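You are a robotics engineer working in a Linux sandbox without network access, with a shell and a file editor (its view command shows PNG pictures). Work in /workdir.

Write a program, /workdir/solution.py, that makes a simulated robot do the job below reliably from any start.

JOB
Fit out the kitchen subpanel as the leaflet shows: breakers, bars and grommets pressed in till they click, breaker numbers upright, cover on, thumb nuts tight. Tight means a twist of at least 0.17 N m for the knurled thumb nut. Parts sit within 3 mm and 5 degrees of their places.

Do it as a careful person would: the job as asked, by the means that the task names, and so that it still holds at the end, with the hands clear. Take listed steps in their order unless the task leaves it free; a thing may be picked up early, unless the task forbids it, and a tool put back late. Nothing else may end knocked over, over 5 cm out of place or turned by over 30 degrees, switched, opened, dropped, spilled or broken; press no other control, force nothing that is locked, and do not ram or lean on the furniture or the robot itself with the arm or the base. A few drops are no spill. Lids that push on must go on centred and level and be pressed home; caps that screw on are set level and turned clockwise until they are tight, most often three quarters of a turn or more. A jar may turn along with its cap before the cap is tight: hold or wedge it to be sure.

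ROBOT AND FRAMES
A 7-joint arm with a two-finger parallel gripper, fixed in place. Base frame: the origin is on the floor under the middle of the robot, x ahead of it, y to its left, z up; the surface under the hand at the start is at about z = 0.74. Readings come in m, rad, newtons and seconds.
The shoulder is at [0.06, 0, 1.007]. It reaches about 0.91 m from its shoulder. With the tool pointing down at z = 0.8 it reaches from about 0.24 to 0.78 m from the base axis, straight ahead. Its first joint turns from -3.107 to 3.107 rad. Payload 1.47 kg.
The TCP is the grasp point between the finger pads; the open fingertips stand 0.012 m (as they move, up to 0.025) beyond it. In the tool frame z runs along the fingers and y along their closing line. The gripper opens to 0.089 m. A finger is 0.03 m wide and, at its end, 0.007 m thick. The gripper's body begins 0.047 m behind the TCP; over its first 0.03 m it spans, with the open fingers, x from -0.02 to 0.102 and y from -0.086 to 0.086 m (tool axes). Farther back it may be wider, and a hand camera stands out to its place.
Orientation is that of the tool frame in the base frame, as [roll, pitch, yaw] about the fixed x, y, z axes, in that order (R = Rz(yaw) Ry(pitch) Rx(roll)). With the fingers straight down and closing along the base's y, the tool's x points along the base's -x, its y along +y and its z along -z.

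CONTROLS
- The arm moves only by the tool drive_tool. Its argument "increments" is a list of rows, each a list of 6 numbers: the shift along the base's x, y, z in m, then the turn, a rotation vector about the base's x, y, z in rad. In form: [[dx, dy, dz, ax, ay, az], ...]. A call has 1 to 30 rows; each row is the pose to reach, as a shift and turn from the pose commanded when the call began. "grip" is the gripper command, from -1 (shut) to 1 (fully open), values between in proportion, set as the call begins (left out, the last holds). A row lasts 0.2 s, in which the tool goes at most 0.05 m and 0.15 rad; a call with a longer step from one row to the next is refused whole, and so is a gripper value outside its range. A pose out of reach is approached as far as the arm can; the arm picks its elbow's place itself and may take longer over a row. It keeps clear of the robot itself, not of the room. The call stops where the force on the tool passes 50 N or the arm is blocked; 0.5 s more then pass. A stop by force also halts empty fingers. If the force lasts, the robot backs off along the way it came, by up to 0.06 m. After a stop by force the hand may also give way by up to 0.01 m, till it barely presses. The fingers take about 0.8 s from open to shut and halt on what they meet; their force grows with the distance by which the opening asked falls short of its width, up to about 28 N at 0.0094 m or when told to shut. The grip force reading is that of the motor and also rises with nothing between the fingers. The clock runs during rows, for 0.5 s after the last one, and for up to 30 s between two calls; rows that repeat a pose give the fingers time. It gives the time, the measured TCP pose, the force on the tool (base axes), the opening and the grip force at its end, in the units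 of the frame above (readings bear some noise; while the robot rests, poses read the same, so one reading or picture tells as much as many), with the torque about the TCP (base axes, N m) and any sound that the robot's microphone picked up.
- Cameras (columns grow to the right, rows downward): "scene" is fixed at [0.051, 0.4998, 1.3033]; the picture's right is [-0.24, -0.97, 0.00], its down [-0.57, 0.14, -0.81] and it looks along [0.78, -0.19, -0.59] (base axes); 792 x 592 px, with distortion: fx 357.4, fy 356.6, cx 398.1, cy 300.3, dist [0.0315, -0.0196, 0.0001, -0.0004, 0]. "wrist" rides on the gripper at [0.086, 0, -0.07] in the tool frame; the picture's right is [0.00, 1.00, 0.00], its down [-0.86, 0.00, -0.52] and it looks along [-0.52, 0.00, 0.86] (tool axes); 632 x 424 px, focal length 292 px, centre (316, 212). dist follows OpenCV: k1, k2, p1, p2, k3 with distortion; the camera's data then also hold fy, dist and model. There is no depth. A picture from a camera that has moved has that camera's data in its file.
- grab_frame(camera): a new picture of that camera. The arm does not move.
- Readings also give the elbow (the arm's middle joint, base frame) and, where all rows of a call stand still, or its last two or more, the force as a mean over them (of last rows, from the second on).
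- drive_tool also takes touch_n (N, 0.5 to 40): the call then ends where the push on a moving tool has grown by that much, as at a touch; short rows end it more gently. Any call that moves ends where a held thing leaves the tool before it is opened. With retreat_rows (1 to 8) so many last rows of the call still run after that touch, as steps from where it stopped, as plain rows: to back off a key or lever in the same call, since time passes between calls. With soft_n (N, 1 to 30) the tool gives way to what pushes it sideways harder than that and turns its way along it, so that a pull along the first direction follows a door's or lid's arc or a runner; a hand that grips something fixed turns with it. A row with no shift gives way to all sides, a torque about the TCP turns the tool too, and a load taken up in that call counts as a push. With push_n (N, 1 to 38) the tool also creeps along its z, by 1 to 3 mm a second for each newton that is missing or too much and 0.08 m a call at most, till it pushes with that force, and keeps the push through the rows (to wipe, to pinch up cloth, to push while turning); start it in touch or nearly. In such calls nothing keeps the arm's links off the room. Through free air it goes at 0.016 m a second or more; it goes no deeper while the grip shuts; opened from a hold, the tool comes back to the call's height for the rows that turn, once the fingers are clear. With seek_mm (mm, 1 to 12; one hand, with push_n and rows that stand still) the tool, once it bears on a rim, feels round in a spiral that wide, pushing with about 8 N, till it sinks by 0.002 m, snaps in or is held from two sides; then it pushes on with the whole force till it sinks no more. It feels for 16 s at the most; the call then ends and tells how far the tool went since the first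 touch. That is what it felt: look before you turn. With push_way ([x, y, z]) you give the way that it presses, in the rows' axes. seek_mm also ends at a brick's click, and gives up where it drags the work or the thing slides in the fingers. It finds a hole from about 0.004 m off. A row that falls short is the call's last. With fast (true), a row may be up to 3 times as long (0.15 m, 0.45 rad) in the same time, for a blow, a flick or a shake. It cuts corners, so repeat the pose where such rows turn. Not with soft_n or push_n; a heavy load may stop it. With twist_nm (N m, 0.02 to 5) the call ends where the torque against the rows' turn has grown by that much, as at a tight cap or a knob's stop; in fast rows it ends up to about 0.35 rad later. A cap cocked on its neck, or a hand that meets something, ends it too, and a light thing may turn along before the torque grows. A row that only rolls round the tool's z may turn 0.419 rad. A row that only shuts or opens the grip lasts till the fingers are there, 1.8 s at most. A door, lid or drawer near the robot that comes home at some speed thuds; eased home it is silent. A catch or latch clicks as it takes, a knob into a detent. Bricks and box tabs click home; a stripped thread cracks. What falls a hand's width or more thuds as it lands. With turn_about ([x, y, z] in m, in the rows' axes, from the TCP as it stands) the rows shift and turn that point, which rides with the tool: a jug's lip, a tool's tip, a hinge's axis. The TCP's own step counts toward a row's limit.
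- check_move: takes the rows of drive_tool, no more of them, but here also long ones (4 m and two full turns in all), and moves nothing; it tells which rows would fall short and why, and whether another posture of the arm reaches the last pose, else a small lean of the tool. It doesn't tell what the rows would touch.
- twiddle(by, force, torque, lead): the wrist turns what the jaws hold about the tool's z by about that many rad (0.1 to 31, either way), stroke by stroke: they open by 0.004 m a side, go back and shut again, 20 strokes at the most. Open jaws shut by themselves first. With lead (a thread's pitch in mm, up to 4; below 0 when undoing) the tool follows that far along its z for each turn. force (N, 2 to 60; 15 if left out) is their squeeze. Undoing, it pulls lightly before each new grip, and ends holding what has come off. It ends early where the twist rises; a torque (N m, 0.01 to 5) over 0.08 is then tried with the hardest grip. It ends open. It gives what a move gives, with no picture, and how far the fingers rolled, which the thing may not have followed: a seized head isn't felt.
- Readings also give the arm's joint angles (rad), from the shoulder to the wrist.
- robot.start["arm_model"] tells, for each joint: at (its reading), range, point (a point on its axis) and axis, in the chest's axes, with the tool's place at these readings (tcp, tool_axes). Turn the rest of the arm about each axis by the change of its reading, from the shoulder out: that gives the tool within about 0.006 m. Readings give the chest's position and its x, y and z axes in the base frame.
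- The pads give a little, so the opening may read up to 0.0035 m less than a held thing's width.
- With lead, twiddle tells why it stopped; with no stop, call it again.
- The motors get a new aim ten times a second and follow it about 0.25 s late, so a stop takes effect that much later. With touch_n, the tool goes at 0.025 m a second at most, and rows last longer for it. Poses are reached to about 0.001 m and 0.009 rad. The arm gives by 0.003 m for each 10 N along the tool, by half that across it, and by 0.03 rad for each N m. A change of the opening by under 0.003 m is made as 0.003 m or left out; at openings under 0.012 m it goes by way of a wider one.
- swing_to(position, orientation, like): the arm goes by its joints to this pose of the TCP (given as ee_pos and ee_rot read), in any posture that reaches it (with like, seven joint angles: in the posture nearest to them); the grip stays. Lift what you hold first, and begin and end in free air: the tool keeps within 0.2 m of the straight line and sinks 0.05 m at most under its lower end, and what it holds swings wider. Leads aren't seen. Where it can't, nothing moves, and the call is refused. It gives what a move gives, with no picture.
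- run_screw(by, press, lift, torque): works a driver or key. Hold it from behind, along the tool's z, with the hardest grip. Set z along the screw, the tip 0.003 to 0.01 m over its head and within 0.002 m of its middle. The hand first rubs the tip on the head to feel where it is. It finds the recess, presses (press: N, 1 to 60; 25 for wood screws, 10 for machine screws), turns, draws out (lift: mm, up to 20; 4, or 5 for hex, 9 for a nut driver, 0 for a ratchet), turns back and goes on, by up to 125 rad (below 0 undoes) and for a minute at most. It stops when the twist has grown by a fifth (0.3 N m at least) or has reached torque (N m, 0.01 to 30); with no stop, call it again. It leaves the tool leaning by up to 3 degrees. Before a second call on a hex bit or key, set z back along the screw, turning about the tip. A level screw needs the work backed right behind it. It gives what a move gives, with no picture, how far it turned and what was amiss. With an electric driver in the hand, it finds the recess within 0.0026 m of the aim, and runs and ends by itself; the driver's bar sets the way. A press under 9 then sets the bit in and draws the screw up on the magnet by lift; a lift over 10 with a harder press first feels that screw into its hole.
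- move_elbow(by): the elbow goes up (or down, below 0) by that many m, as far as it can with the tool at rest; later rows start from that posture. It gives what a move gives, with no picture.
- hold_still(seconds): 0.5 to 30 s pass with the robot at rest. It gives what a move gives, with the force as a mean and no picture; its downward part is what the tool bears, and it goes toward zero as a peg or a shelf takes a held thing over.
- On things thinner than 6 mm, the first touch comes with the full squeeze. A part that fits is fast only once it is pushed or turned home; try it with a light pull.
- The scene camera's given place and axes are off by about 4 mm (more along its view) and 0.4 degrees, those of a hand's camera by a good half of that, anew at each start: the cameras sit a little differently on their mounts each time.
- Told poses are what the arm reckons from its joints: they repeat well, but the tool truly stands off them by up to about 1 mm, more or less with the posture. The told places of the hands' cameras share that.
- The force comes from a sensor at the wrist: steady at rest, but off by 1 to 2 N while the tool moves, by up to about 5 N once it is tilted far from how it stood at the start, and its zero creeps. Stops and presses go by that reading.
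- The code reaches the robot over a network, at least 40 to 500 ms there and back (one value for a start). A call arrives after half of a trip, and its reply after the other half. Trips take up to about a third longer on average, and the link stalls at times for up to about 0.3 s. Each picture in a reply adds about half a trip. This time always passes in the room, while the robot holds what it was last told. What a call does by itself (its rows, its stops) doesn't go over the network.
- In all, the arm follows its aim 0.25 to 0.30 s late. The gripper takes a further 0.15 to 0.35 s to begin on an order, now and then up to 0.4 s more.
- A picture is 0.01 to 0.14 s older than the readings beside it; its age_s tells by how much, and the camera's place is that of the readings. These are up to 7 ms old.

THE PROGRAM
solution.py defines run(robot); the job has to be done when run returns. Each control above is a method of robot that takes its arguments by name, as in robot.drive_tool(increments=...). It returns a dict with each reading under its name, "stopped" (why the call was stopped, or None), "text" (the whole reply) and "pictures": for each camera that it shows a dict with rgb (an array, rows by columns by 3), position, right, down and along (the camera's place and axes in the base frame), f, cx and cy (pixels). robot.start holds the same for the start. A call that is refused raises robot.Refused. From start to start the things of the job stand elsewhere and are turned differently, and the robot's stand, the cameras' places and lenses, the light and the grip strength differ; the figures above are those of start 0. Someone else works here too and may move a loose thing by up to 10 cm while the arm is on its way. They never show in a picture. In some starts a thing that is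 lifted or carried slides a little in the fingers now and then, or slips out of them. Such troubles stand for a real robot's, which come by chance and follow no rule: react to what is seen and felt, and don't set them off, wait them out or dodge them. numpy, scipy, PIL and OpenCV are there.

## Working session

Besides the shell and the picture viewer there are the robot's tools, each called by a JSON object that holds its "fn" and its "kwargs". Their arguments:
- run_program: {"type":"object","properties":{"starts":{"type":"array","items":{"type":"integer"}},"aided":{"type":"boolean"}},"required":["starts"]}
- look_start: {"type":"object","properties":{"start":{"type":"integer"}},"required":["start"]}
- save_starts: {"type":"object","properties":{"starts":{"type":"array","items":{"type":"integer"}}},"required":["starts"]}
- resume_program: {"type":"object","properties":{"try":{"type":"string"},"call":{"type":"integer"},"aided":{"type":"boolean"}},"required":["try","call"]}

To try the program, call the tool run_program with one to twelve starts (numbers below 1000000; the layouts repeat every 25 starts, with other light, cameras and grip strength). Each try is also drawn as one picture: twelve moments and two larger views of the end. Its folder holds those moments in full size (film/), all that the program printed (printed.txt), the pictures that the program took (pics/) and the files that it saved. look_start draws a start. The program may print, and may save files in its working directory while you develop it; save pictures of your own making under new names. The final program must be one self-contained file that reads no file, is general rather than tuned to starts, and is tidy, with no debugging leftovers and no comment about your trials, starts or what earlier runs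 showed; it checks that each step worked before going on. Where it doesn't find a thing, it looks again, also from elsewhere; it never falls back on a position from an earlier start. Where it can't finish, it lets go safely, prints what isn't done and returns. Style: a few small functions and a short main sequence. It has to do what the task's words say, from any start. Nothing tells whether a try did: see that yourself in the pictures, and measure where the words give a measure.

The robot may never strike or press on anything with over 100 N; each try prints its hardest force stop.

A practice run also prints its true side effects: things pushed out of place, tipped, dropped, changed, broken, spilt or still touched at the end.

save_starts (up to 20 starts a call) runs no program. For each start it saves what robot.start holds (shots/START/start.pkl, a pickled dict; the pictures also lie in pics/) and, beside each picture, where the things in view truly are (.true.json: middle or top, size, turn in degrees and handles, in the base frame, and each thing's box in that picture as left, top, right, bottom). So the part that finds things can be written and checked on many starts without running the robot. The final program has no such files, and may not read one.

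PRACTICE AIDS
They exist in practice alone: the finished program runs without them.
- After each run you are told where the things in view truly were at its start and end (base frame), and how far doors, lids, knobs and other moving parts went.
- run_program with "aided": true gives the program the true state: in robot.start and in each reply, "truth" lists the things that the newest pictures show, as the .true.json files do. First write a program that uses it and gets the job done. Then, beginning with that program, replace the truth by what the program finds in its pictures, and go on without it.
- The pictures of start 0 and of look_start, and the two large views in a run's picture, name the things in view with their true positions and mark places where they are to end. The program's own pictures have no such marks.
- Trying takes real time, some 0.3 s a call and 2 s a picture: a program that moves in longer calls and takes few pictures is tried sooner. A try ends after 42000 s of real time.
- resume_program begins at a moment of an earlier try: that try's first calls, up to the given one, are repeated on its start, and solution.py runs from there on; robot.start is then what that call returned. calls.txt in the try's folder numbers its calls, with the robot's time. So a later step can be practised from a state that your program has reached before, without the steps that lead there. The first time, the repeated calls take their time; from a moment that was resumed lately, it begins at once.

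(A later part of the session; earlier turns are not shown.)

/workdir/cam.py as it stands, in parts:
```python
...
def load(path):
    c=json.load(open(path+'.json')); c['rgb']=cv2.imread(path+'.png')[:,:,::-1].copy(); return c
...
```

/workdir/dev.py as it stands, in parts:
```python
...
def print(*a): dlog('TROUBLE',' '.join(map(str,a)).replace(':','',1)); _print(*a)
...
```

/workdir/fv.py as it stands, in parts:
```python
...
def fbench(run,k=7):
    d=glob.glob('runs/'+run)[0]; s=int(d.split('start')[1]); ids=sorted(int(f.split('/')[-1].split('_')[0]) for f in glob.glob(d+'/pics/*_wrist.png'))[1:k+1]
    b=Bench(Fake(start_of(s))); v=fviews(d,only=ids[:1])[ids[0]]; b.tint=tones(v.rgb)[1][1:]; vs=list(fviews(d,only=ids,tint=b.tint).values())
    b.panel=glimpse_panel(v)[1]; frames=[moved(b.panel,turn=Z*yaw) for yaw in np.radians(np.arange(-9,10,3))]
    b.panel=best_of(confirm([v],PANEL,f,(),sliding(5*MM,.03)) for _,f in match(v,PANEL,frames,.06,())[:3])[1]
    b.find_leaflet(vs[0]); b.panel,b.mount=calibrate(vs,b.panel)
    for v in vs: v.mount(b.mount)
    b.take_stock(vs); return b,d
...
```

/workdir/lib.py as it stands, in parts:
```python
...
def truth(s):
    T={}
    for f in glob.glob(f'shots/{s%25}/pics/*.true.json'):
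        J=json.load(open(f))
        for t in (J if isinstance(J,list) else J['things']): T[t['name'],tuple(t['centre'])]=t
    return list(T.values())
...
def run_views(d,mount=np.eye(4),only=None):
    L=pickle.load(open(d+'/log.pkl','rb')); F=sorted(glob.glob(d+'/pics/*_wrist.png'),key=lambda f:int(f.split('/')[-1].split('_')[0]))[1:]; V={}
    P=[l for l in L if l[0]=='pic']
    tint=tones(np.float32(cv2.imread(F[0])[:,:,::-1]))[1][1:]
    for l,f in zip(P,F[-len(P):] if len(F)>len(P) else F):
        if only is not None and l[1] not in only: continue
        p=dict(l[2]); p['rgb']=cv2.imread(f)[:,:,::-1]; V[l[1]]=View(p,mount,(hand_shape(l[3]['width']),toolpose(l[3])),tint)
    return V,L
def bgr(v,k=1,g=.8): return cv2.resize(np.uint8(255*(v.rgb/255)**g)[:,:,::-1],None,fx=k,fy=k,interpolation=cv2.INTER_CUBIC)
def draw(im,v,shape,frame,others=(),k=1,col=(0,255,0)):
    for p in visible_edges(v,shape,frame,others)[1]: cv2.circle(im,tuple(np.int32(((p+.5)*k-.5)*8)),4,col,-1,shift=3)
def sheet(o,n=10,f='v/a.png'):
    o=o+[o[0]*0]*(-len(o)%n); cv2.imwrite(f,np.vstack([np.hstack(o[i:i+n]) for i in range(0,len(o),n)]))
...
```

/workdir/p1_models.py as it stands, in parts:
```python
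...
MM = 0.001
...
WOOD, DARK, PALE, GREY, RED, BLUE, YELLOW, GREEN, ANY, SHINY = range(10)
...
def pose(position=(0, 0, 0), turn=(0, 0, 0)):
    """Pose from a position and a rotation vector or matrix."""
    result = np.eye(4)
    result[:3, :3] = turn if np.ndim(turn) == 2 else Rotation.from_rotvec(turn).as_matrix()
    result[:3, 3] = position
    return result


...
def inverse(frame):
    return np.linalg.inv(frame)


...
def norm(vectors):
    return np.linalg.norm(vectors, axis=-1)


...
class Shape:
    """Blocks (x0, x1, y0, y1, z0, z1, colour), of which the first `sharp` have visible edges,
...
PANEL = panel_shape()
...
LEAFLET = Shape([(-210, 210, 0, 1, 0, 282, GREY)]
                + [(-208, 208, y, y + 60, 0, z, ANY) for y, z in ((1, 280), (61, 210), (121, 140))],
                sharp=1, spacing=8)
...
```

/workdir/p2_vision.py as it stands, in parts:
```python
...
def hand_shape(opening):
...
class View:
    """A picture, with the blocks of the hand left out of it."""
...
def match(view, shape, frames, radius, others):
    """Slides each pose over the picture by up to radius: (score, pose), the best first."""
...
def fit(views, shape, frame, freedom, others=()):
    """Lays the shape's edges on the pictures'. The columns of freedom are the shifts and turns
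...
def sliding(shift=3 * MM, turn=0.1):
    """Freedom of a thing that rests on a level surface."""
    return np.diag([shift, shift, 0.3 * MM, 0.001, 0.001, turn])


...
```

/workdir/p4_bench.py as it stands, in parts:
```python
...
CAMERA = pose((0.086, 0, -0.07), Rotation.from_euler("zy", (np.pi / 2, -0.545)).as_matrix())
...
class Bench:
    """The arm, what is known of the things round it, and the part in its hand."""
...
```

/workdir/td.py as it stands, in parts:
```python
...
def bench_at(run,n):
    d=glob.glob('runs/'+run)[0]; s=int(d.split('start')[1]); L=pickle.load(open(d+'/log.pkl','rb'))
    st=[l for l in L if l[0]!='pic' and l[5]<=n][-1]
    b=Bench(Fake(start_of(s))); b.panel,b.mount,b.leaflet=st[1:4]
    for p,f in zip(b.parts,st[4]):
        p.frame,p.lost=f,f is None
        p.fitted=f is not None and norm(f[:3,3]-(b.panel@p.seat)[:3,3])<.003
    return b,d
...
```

View /workdir/v/a.png

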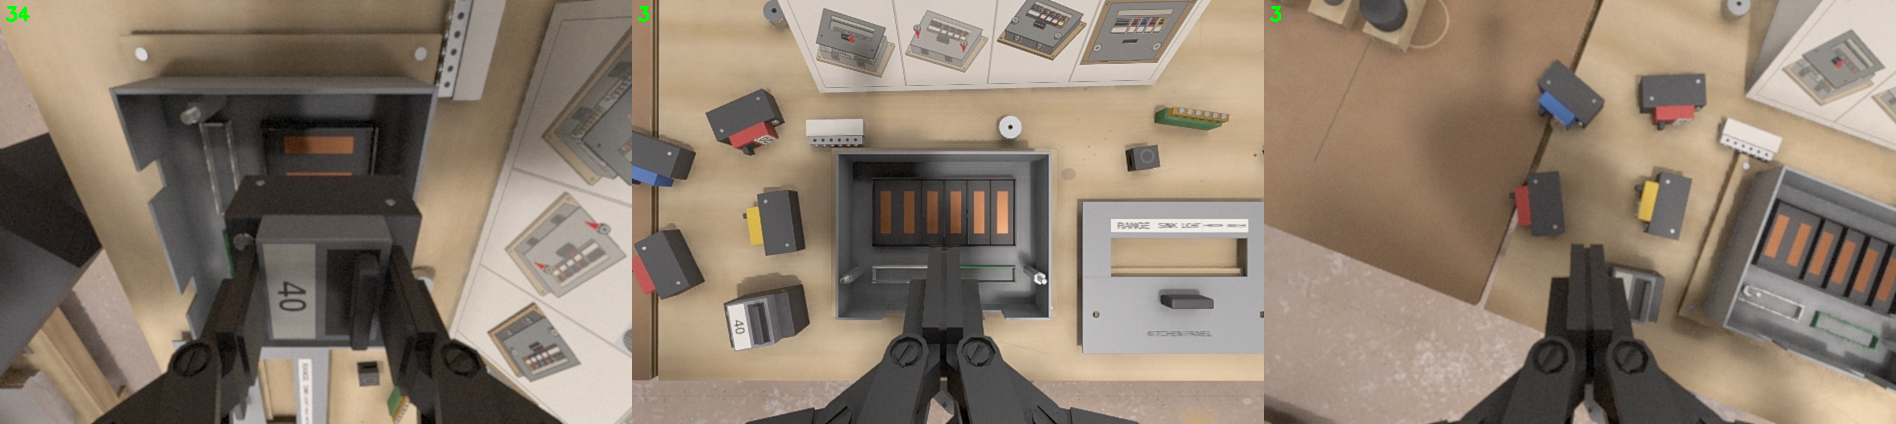

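```bash
cd /workdir && export OMP_NUM_THREADS=1 OPENBLAS_NUM_THREADS=1; cat > ns2.py <<'EOF'
# natural slips: time since grip, phase; and hold durations
import glob,re,sys
from collections import Counter
tot=Counter(); sl=Counter()
for d in sorted(glob.glob('runs/01[4579]_*')+glob.glob('runs/02*')):
    try: L=open(d+'/log.txt').read().split('\n')
    except: continue
    t0=None; out=[]; name=''
    for i,l in enumerate(L):
        if l.startswith('MOVE'): m=re.match(r'MOVE (.*?) (\d+) \S+ (\w+)',l); name,fin=(m.group(1).split()[-1],m.group(3)[0]) if m else ('?','?'); t0=None; ph=[]; tot[name]+=1
        if l.startswith('DROP'): t0=None
        m=re.match(r'(\d+) (\w+) .* t ([\d.]+) .* w ([\d.]+)',l)
        if re.match(r'\d+ pic',l) and t0: ph.append('G')
        if m and name:
            t,w=float(m.group(3)),float(m.group(4))
            if "'grip': -1" in l and t0 is None and w>.005 and not ph: t0=t; w0=w; tp=t; continue
            if t0:
                if "'grip'" in l or m.group(2)=='twiddle': t0=None; ph=['x']; continue
                ph.append(m.group(2)[0])
                if w<w0-.004: out.append(f"{name[:3]}{fin}:{'low' if 'G' in ph else 'lift' if len(ph)==1 else 'swing'}{tp-t0:.0f}-{t-t0:.0f}"+(f'w{w*1e3:.0f}' if w>.003 else '')); sl[name]+=1; t0=None; ph=['x']
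                tp=t
    if out: print(d[5:].replace('_start',':'),*out)
print(tot,sl)
EOF
python3 ns2.py
```

```text
014:18 breT:lift0-2 breT:low64-66 groF:swing3-5
014:20 breT:lift0-2w17 barT:lift0-1
014:21 breT:lift0-2w18
014:22 breT:swing1-3w24 groF:swing3-5 nutF:lift0-2
015:24 breT:lift0-2w26 breF:lift0-2w54 breF:swing2-3w43 breT:lift0-2w37 groT:swing2-3 groT:swing2-3 groT:swing2-4 groT:lift0-2 nutT:lift0-2
015:30 breF:lift0-2w12 nutT:lift0-1
015:33 nutT:lift0-1w21
015:34 breF:lift0-2w40
015:46 breF:lift0-2w25 groT:lift0-2
017:75 nutF:lift0-1 nutF:swing2-4w18 nutT:lift0-2 nutF:lift0-1
017:80 nutF:swing2-4
017:85 nutF:swing2-4
019:114 breF:lift0-2w29 breF:swing6-8w19 groF:swing6-8 nutT:swing2-4 nutF:low4-6 nutT:swing2-4 nutT:swing2-4
019:116 breT:lift0-2w30 barT:lift0-2
019:117 breF:lift0-2w32 barF:swing2-4w53 barT:lift0-2 nutT:swing2-3 nutF:lift0-2
019:118 nutT:lift0-2 nutF:lift0-2 nutF:lift0-2
019:131 covT:lift0-2
019:156 breT:low7-12w7 breT:lift0-2w31
Counter({'breaker': 357, 'nut': 263, 'grommet': 175, 'bar': 155, 'cover': 55}) Counter({'nut': 19, 'breaker': 18, 'grommet': 8, 'bar': 4, 'cover': 1})
```

```bash
cd /workdir && export OMP_NUM_THREADS=1 OPENBLAS_NUM_THREADS=1; cat > t32.py <<'EOF'
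from td import *
o=[]
b,d=bench_at('019_start131',30); V,L=run_views(d,b.mount); ks=list(V)[:7]; print(ks)
b2,_=bench_at('019_start156',30)
for k in [ks[0],ks[2],ks[4],ks[6]]:
    v=V[k]; im=bgr(v,1.4,.9); draw(im,v,LEAFLET,b.leaflet,k=1.4,col=(0,0,255)); draw(im,v,LEAFLET,b2.leaflet,k=1.4,col=(0,200,0)); o.append(im)
sheet(o,2)
EOF
python3 t32.py
```

```text
[3, 5, 7, 9, 11, 14, 16]
```

View /workdir/v/a.png

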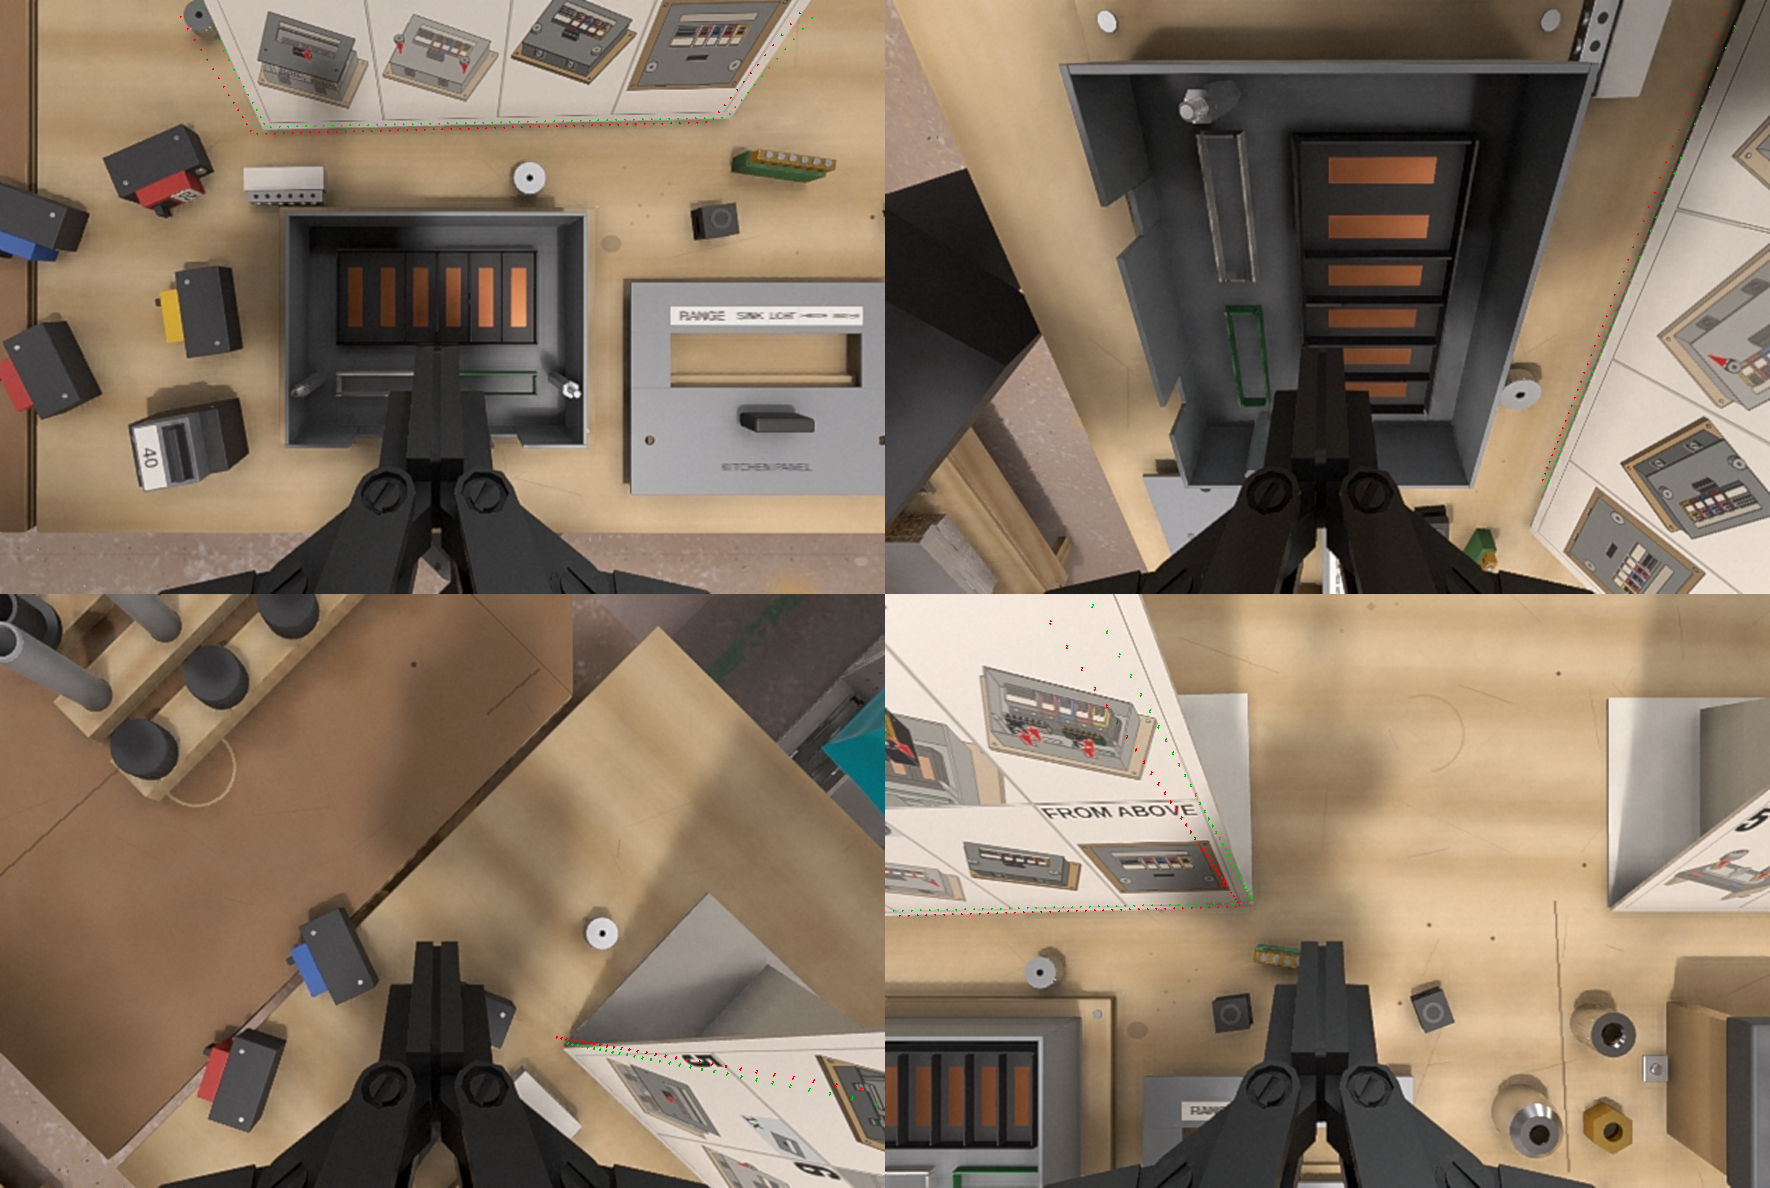

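```bash
cd /workdir && export OMP_NUM_THREADS=1 OPENBLAS_NUM_THREADS=1; cat > t33.py <<'EOF'
from fv import *
import copy
print([t for t in truth(3) if 'leaflet' in t['name']][:1])
TR={100:(.85,.157,-94),101:(.606,.504,-39),102:(.786,.365,-86),103:(.476,.648,-48),104:(.877,.122,-89),105:(.522,.565,-46),106:(.504,.581,-44),107:(.48,.678,-42),108:(.736,.132,-92),109:(.529,.544,-42),110:(.838,.232,-84),111:(.487,.689,-50),
 131:(.504,.581,-44),156:(.504,.581,-44),112:(.769,.205,-90),113:(.689,-.508,-129),114:(.456,.626,-51),115:(.741,.029,-92),116:(.767,.271,-88),117:(.397,.662,-43),118:(.517,.679,-43),120:(.844,.152,-78),121:(.553,.617,-45)}
Bench.take_stock=lambda s,v:setattr(s,'vs',v)
D={}
for s in list(TR)[int(sys.argv[1])::2]:
    try: b,d=fbench(f'01[89]_start{s}')
    except Exception as e: print(s,'fail',e); continue
    if b.leaflet is None: print(s,'none'); continue
    D[s]=(b.panel,b.leaflet,[(v.rgb.astype(np.uint8),v.told,v.focal,v.centre) for v in b.vs],b.mount,b.tint,TR[s])
pickle.dump(D,open(f'/tmp/leaf{sys.argv[1]}.pkl','wb'))
EOF
(python3 t33.py 0 > /tmp/a.txt 2>&1 & python3 t33.py 1 > /tmp/b.txt 2>&1; wait); cat /tmp/a.txt; tail -n +2 /tmp/b.txt
cat > lf.py <<'EOF'
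from fv import *
D={**pickle.load(open('/tmp/leaf0.pkl','rb')),**pickle.load(open('/tmp/leaf1.pkl','rb'))}
def vs_of(s):
    panel,leaf,raw,mount,tint,tr=D[s]; o=[]
    for rgb,told,f,c in raw:
        p=dict(rgb=rgb,right=told[:3,0],down=told[:3,1],along=told[:3,2],position=told[:3,3],f=f,cx=c[0]+.5,cy=c[1]+.5); o.append(View(p,mount,(hand_shape(0),told@inverse(CAMERA)),tint))
    return o
def err(f,s):
    tr=D[s][5]; c=f[:2,3]+.0965*f[:2,1]/norm(f[:2,1]); e=(c-tr[:2])*1e3; return [round(e@f[:2,0]),round(e@f[:2,1]/norm(f[:2,1])),round(float(np.degrees(np.arctan2(f[1,0],f[0,0]))-tr[2]),1)]
EOF
cat > t34.py <<'EOF'
from lf import *
for s in (100,103,109,131):
    vs=vs_of(s); panel,leaf,*_,tr=D[s]; T=pose((tr[0],tr[1],panel[2,3]),Z*np.radians(tr[2]))@pose((0,-.0965,0)); R=[]
    for half,tilt,L in itertools.product((206,208,210,212,214),(18,19,20,21,22),(282,)):
        sh=Shape([(-half,half,0,1,0,L,GREY)],spacing=8); sc,f=fit(vs,sh,T@pose(turn=-X*np.radians(tilt)),sliding(1.5*MM,.006),[(PANEL,panel)]); R.append((round(float(sc),2),half,tilt,err(f,s)))
    print(s,sorted(R)[::-1][:4])
EOF
python3 t34.py
```

```text
[]
156 none
100 [(0.59, 210, 22, [-1, 3, 0.1]), (0.58, 210, 21, [-1, 3, 0.0]), (0.57, 212, 22, [1, 3, 0.1]), (0.57, 210, 20, [-1, 3, -0.0])]
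103 [(0.57, 210, 19, [-1, 3, -0.4]), (0.57, 210, 18, [-1, 3, -0.5]), (0.57, 208, 19, [-3, 3, -0.5]), (0.57, 208, 18, [-3, 4, -0.4])]
109 [(0.58, 206, 22, [4, 3, -0.5]), (0.58, 206, 21, [3, 3, -0.5]), (0.58, 206, 20, [3, 3, -0.4]), (0.58, 206, 19, [4, 3, -0.5])]
131 [(0.52, 212, 22, [1, 2, 0.4]), (0.52, 206, 22, [-4, 2, 0.3]), (0.51, 210, 22, [0, 3, 0.4]), (0.51, 208, 22, [-3, 2, 0.4])]
```

```bash
cd /workdir && export OMP_NUM_THREADS=1 OPENBLAS_NUM_THREADS=1; cat > t35.py <<'EOF'
from lf import *
import copy
def outl(v):
    o=copy.copy(v); o.rgb=np.ascontiguousarray(100+100*v.maps[...,[WOOD]*3]); return o
for s in list(D)[int(sys.argv[1])::2]:
    vs=vs_of(s); panel,leaf,*_=D[s]; oth=[(PANEL,panel)]; os_=[outl(v) for v in vs]; R=[]
    for views in (os_[:1],os_):
      for tilt in (0,.02):
        r=[]
        for dx in (-.012,.0,.012):
            f=leaf@pose((dx,0,0),-X*tilt); f[2,3]=panel[2,3]; r.append(fit(views,LEAFLET,f,sliding(6*MM,.02),oth))
        R.append([err(f,s)[0] for _,f in r]+[err(r[1][1],s)[1]])
    print(s,err(leaf,s),R,flush=True)
EOF
(python3 t35.py 0 > /tmp/a.txt 2>&1 & python3 t35.py 1 > /tmp/b.txt 2>&1; wait); cat /tmp/a.txt /tmp/b.txt
```

```text
100 [-1, 2, 0.1] [[-3, -3, -2, 3], [-3, -2, -2, 3], [-5, -1, -1, 4], [-3, -1, -2, 5]]
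104 [-1, 0, 0.7] [[-3, -2, -2, 1], [-3, -2, -2, 1], [-14, -1, -2, 1], [-15, -1, -1, 1]]
108 [0, 4, -0.5] [[0, 1, 1, 3], [0, 1, 1, 3], [-9, 1, 0, 3], [-10, 0, 1, 3]]
131 [-12, 0, 0.6] [[-10, -10, 3, 2], [-27, 1, 2, 2], [-18, -2, -2, 3], [-19, -1, -1, 3]]
114 [-18, 1, 0.4] [[-26, -14, -14, 3], [-24, -14, 0, 3], [-13, -11, -1, 4], [-23, 0, -2, 4]]
118 [1, 2, -0.3] [[1, 2, 2, 4], [1, 1, 1, 4], [1, 1, 11, 5], [1, 1, 2, 4]]
101 [-1, 3, 0.7] [[0, 1, 1, 2], [0, 0, 0, 2], [0, 1, 1, 2], [0, 1, 0, 1]]
105 [-3, 1, -0.2] [[-16, -2, -2, 1], [-2, -2, -1, 1], [-3, -3, -3, 2], [-3, -3, -3, 2]]
109 [-4, 2, -0.5] [[-16, 1, 1, 3], [-16, 0, 1, 3], [-2, -2, -2, 4], [-2, -2, 0, 5]]
113 [-16, 2, -0.2] [[-25, -14, 1, 2], [-25, -15, 1, 2], [-22, -13, 0, 2], [-22, 0, 0, 3]]
117 [13, 1, 0.4] [[-3, 10, 12, 2], [-2, 10, 26, 2], [-1, -1, 21, 3], [-1, -1, 23, 3]]
102 [0, 5, 0.6] [[0, 0, 0, 3], [0, 0, 1, 3], [1, 3, 2, 3], [3, 3, 3, 3]]
106 [0, 7, 0.5] [[2, 3, 2, 2], [1, 2, 2, 2], [-6, -1, -2, 2], [-3, -1, 0, 2]]
110 [2, 2, -0.1] [[2, 2, 2, 3], [2, 2, 3, 3], [-6, -6, 0, 3], [-6, -5, 1, 3]]
112 [1, -1, 0.4] [[-1, 1, 2, 2], [0, 0, 1, 2], [-11, 0, 4, 4], [0, 2, 4, 4]]
116 [-1, 4, 0.1] [[-3, -3, 7, 3], [-3, -2, -3, 3], [-4, -3, -3, 3], [-4, -4, -4, 3]]
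121 [1, 2, -0.2] [[-1, 0, 0, 2], [-1, 0, 0, 2], [0, 0, 0, 3], [0, 0, 0, 3]]
103 [3, 0, -0.3] [[-2, -2, 22, 3], [-2, -1, 21, 3], [-3, -2, -1, 4], [-2, -1, -2, 4]]
107 [-1, 3, -0.1] [[1, 1, 1, 3], [0, 1, 1, 3], [-13, -6, -4, 3], [-9, -8, -1, 3]]
111 [2, 2, 0.4] [[-2, -1, 0, 4], [-2, -1, -1, 3], [-3, -3, -2, 3], [-4, -4, -2, 4]]
115 [0, 7, 0.5] [[-1, -1, -1, 5], [-1, -1, -1, 5], [-1, -1, -1, 6], [0, 0, 0, 6]]
120 [2, 2, -0.6] [[2, 1, 2, 2], [1, 1, 2, 2], [-8, -7, 7, 3], [-5, -4, 3, 4]]
```

```bash
cd /workdir && wc -l p*.py && cat build.sh && cat p4_bench.py
```

```text
  234 p1_models.py
  395 p2_vision.py
  168 p3_arm.py
  210 p4_bench.py
  240 p5_plan.py
  227 p6_job.py
   20 p7_main.py
   18 pr.py
 1512 total
if [ "$1" = final ]; then cat p[1-9]_*.py > solution.py; else cat p[1-9]_*.py dev.py ${1:-x_job.py} > solution.py; fi; python3 -m py_compile solution.py


# ---------------------------------------------------------------- knowing where things are

CAMERA = pose((0.086, 0, -0.07), Rotation.from_euler("zy", (np.pi / 2, -0.545)).as_matrix())
SURVEY = ((-0.28, -0.05), (-0.33, 0.2), (0.28, -0.05), (0.33, 0.2))
FAINT, SEEN, SURE = 0.4, 0.5, 0.66


def pointing_down(heading, tilt):
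    """Tool axes with the camera facing the heading; a tilt of 0.545 makes it look straight down."""
    return pose(turn=Z * heading) @ pose(turn=Y * (np.pi + tilt))


class Bench:
    """The arm, what is known of the things round it, and the part in its hand."""

    def __init__(self, robot):
        self.robot, self.arm, self.parts = robot, Arm(robot), parts_in_order()
        self.panel = self.leaflet = self.tint = self.held = self.grip = self.record = None
        self.mount, self.shunned = np.eye(4), []

    def things(self, but=None, lost=False):
        """(shape, pose) of all that has been seen, and if asked of what has been lost since."""
        known = [(PANEL, self.panel), (RAILS, self.panel), (LEAFLET, self.leaflet)]
        known += [(part.shape, part.frame) for part in self.parts
                  if part not in (but, self.held) and (lost or not part.lost)]
        return [(shape, frame) for shape, frame in known if frame is not None]

    def obstacles(self, but=None):
        zones = [NEIGHBOURS] + [BEHIND_PANEL] * (self.leaflet is None)
        return self.things(but, lost=True) + [(zone, self.panel) for zone in zones]

    def loose_parts(self):
        return [part for part in self.parts if not part.fitted]

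    def carried(self):
        """(shape, pose in the tool's frame) of the hand and of what it holds."""
        load = [(self.held.shape, inverse(self.grip))] if self.held else []
        return [(hand_shape(self.arm.opening), np.eye(4))] + load

    def check_hold(self):
        if self.held and not self.arm.holding:
            self.held.lost, self.held = True, None
            raise Trouble("it slipped out of the fingers")

    def travel(self, joints):
        for least in (0, 0.1, 0.2):
            with contextlib.suppress(Refusal):
                for via in self.arm.route(joints, self.carried(), self.obstacles() + [(LOW_LAYER, self.panel)], least):
                    stopped = self.arm.swing(via)
                    self.check_hold()
                    if stopped:
                        raise Trouble(f"the arm was stopped: {stopped}")
                return
        raise Trouble("the arm does not get there")

    def on_table(self, x, y, z=0.0):
        return apply(self.panel, np.array([[x, y, z]]))[0]

    def under(self, point):
        return np.r_[point[:2], self.panel[2, 3]]

    def snap(self):
        picture = self.robot.grab_frame(camera="wrist")["pictures"]["wrist"]
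        return View(picture, self.mount, (hand_shape(self.arm.opening), self.arm.tool), self.tint)

    def look(self, point, distance, tilt=0.545, heading=None):
        """A picture of the point, from as near to the wanted side as the arm gets."""
        front = np.arctan2(self.panel[1, 0], self.panel[0, 0])
        options = grid(np.arange(16) * np.pi / 8, [-0.25, 0, 0.25, 0.545, 0.8, 1.05], distance * np.array([1, 1.25]))
        tools = np.array([pointing_down(front + yaw, lean) for yaw, lean, _ in options])
        cameras = tools @ CAMERA
        tools[:, :3, 3] = point - options[:, 2:] * cameras[:, :3, 2] - cameras[:, :3, 3]
        joints, good = self.arm.solve(tools)
        good &= self.arm.gaps(joints, self.carried(), self.obstacles() + [(LOW_LAYER, self.panel)]).min(0) > 18 * MM
        cost = np.abs(joints - self.arm.joints).max(1) + 5 * np.abs(options[:, 1] - tilt) + 4 * options[:, 2] / distance
        if heading is not None:
            cost += 10 * np.abs(np.sin((options[:, 0] - heading) / 2))
        for goal in joints[good][np.argsort(cost[good])][:16:4]:
            with contextlib.suppress(Trouble):
                self.travel(goal)
                break
        return self.snap()

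    def find_panel(self):
        """Finds the panel from afar, makes sure of it from above and gives that view."""
        views = [View(picture, self.mount) for picture in self.robot.start["pictures"].values()]
        guesses = [glimpse_panel(view) for view in views]
        for azimuth in (0, 0.8, -0.8, 0):
            guesses.sort(key=lambda item: item[0])
            self.panel = guesses.pop()[1]
            view = self.look(self.on_table(0, 0.02), 0.37, heading=-np.pi / 2)
            frames = [moved(self.panel, turn=Z * yaw) for yaw in np.radians(np.arange(-9, 10, 3))]
            score, panel = best_of(confirm([view], PANEL, frame, (), sliding(5 * MM, 0.03))
                                   for _, frame in match(view, PANEL, frames, 0.06, ())[:3])
            if score > SEEN:
                self.panel, self.tint = panel, tones(view.rgb)[1][1:]
                return view
            other = self.look(np.array([0.5 * np.cos(azimuth), 0.5 * np.sin(azimuth), TABLE]), 0.45)
            guesses += [glimpse_panel(view), glimpse_panel(other)]
        raise Trouble("the panel was not found")

    def find_leaflet(self, view):
        frames = [self.panel @ pose(0.19 * Y, Z * yaw) @ pose(turn=-0.35 * X) for yaw in np.radians(np.arange(-16, 17, 2))]
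        score, frame = best_of(confirm([view], LEAFLET, frame, self.things(), sliding(6 * MM, 0.02))
                               for _, frame in match(view, LEAFLET, frames, 0.1, self.things())[:3])
        self.leaflet = frame if score > 0.3 else None

    def get_bearings(self):
        """Finds the panel, the leaflet and the parts, and how the camera sits on the hand."""
        self.arm.jaws(0)
        views = [self.find_panel()]
        self.find_leaflet(views[0])
        views += [self.look(self.on_table(0, 0, 0.03), 0.22, 0, heading) for heading in (np.pi, 0)]
        views += [self.look(self.on_table(*place), 0.37) for place in SURVEY]
        self.panel, self.mount = calibrate(views, self.panel)
        for view in views:
            view.mount(self.mount)
        self.take_stock(views)
        self.record_panel()

    def record_panel(self):
        """Keeps a view of the panel as it is now, by which to tell later what has fallen onto it."""
        self.arm.jaws(0)
        view = self.look(self.on_table(0.03, -0.07), 0.35, heading=-np.pi / 2)
        self.record = self.arm.joints, view

    def compare_panel(self):
        self.travel(self.record[0])
        view = self.snap()
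        view.compare(self.record[1], self.panel[2, 3] + 30 * MM)
        return view

    def take_stock(self, views):
        """Follows the loose parts that the views show, and searches them for those that are lost."""
        for part in [part for part in self.loose_parts() if not part.lost and not part.astray]:
            others, corners = self.things(part), apply(part.frame, part.shape.corners[0]) + 2 * MM * Z
            score, frame = best_of(confirm([view], part.shape, part.frame, others)
                                   for view in views if view.shown(corners, others).all())
            if frame is not None:
                part.frame, part.lost = frame, score < SEEN
        scores = {}
        for part in sorted(self.loose_parts(), key=lambda part: (part.shape.key in (GREY, PALE), -part.shape.size)):
            if part.lost:
                scores[part] = self.search(part, views)
        return scores

    def seeds(self, part, views):
        """(place, view) of the patches that may be the part, among what no other thing accounts for."""
        found = [(strength, place, view) for view in views
                 for strength, place in blobs(view, part.shape, self.panel, self.things(part))]
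        return [seed[1:] for seed in sorted(found, key=lambda seed: -seed[0])]

    def level(self, part, point):
        """The place under the point on which the part normally lies."""
        return self.under(point) + 12 * MM * Z * (part.shape is COVER)

    def search(self, part, views):
        """Looks in the views for the part, lying flat on the bench. Gives its score."""
        score, frame, tried = 0, None, []
        for place, view in self.seeds(part, views):
            if score < SURE and len(tried) < 10 and sum(norm(place - other) < 0.025 for other in tried) < 3:
                tried.append(place)
                found = recognise(view, part.shape, self.level(part, place), 0.4 * part.shape.size, self.things(part))
                score, frame = best_of([(score, frame), found])
        if score > SEEN:
            part.frame, part.lost, part.astray = frame, False, False
        return score

    def search_astray(self, part, view):
        """Looks in the view for the part, lying anyhow on or against other things, and makes sure from two sides."""
        shape, others = part.shape, self.things(part)
        solids = others + [(BENCH_TOP, self.panel)]
        batches = [guesses_aslant(view, shape, solids)] if shape is COVER else [
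            guesses_astray(view, shape, place, others, solids) for place, _ in self.seeds(part, [view])[:2]]
        found = [(*recognise_astray([view], shape, guesses, others, solids), guesses) for guesses in batches]
        score, frame, guesses = best_of(found + [(0, None, [])])
        if score > FAINT:
            middle, heading = apply(frame, shape.middle[None])[0], self.arm.random.uniform(0, np.pi)
            views = [view] + [self.look(middle, 0.14 + 0.6 * shape.size, 0.25, heading + turn) for turn in (0, -np.pi)]
            score, frame = recognise_astray(views, shape, [frame] + [part.frame] * (not part.lost) + guesses, others, solids)
        if score > (FAINT if view.compared else SEEN):
            self.found_at(part, frame)

    def found_at(self, part, frame):
        """Notes the part's pose, made exactly flat if it lies about flat on the bench."""
        shape = part.shape
        if shape is NUT:
            frame = frame @ pose(turn=Z * np.arctan2(frame[2, 1], frame[2, 0]))
        flat = moved(frame @ pose(shape.middle), turn=np.cross(frame[:3, :3] @ upward(frame)[0], Z)) @ pose(-shape.middle)
        flat[2, 3] += self.level(part, flat[:3, 3])[2] - apply(flat, shape.corners)[..., 2].min()
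        part.astray = np.abs(apply(flat - frame, shape.corners)[..., 2]).max() > 4 * MM
        part.frame, part.lost = frame if part.astray else flat, False

    def find(self, part):
        """Looks near by, then at the panel, then all over the bench, from ever other sides, till the part is found."""
        near = [self.under(self.arm.tool[:3, 3])] + ([part.middle] if part.frame is not None else [])
        self.arm.jaws(0)
        for place in near[:1] + [None] + near[1:] + [self.on_table(*place) for place in ((0, 0), *SURVEY)]:
            if place is None:
                view, score = self.compare_panel(), 0
            else:
                view = self.look(place, 0.33, heading=self.arm.random.uniform(-np.pi, np.pi))
                score = self.take_stock([view]).get(part, 1)
            if score < SURE:
                self.search_astray(part, view)
            if not part.lost:
                return
        raise Trouble("it was not found")
```

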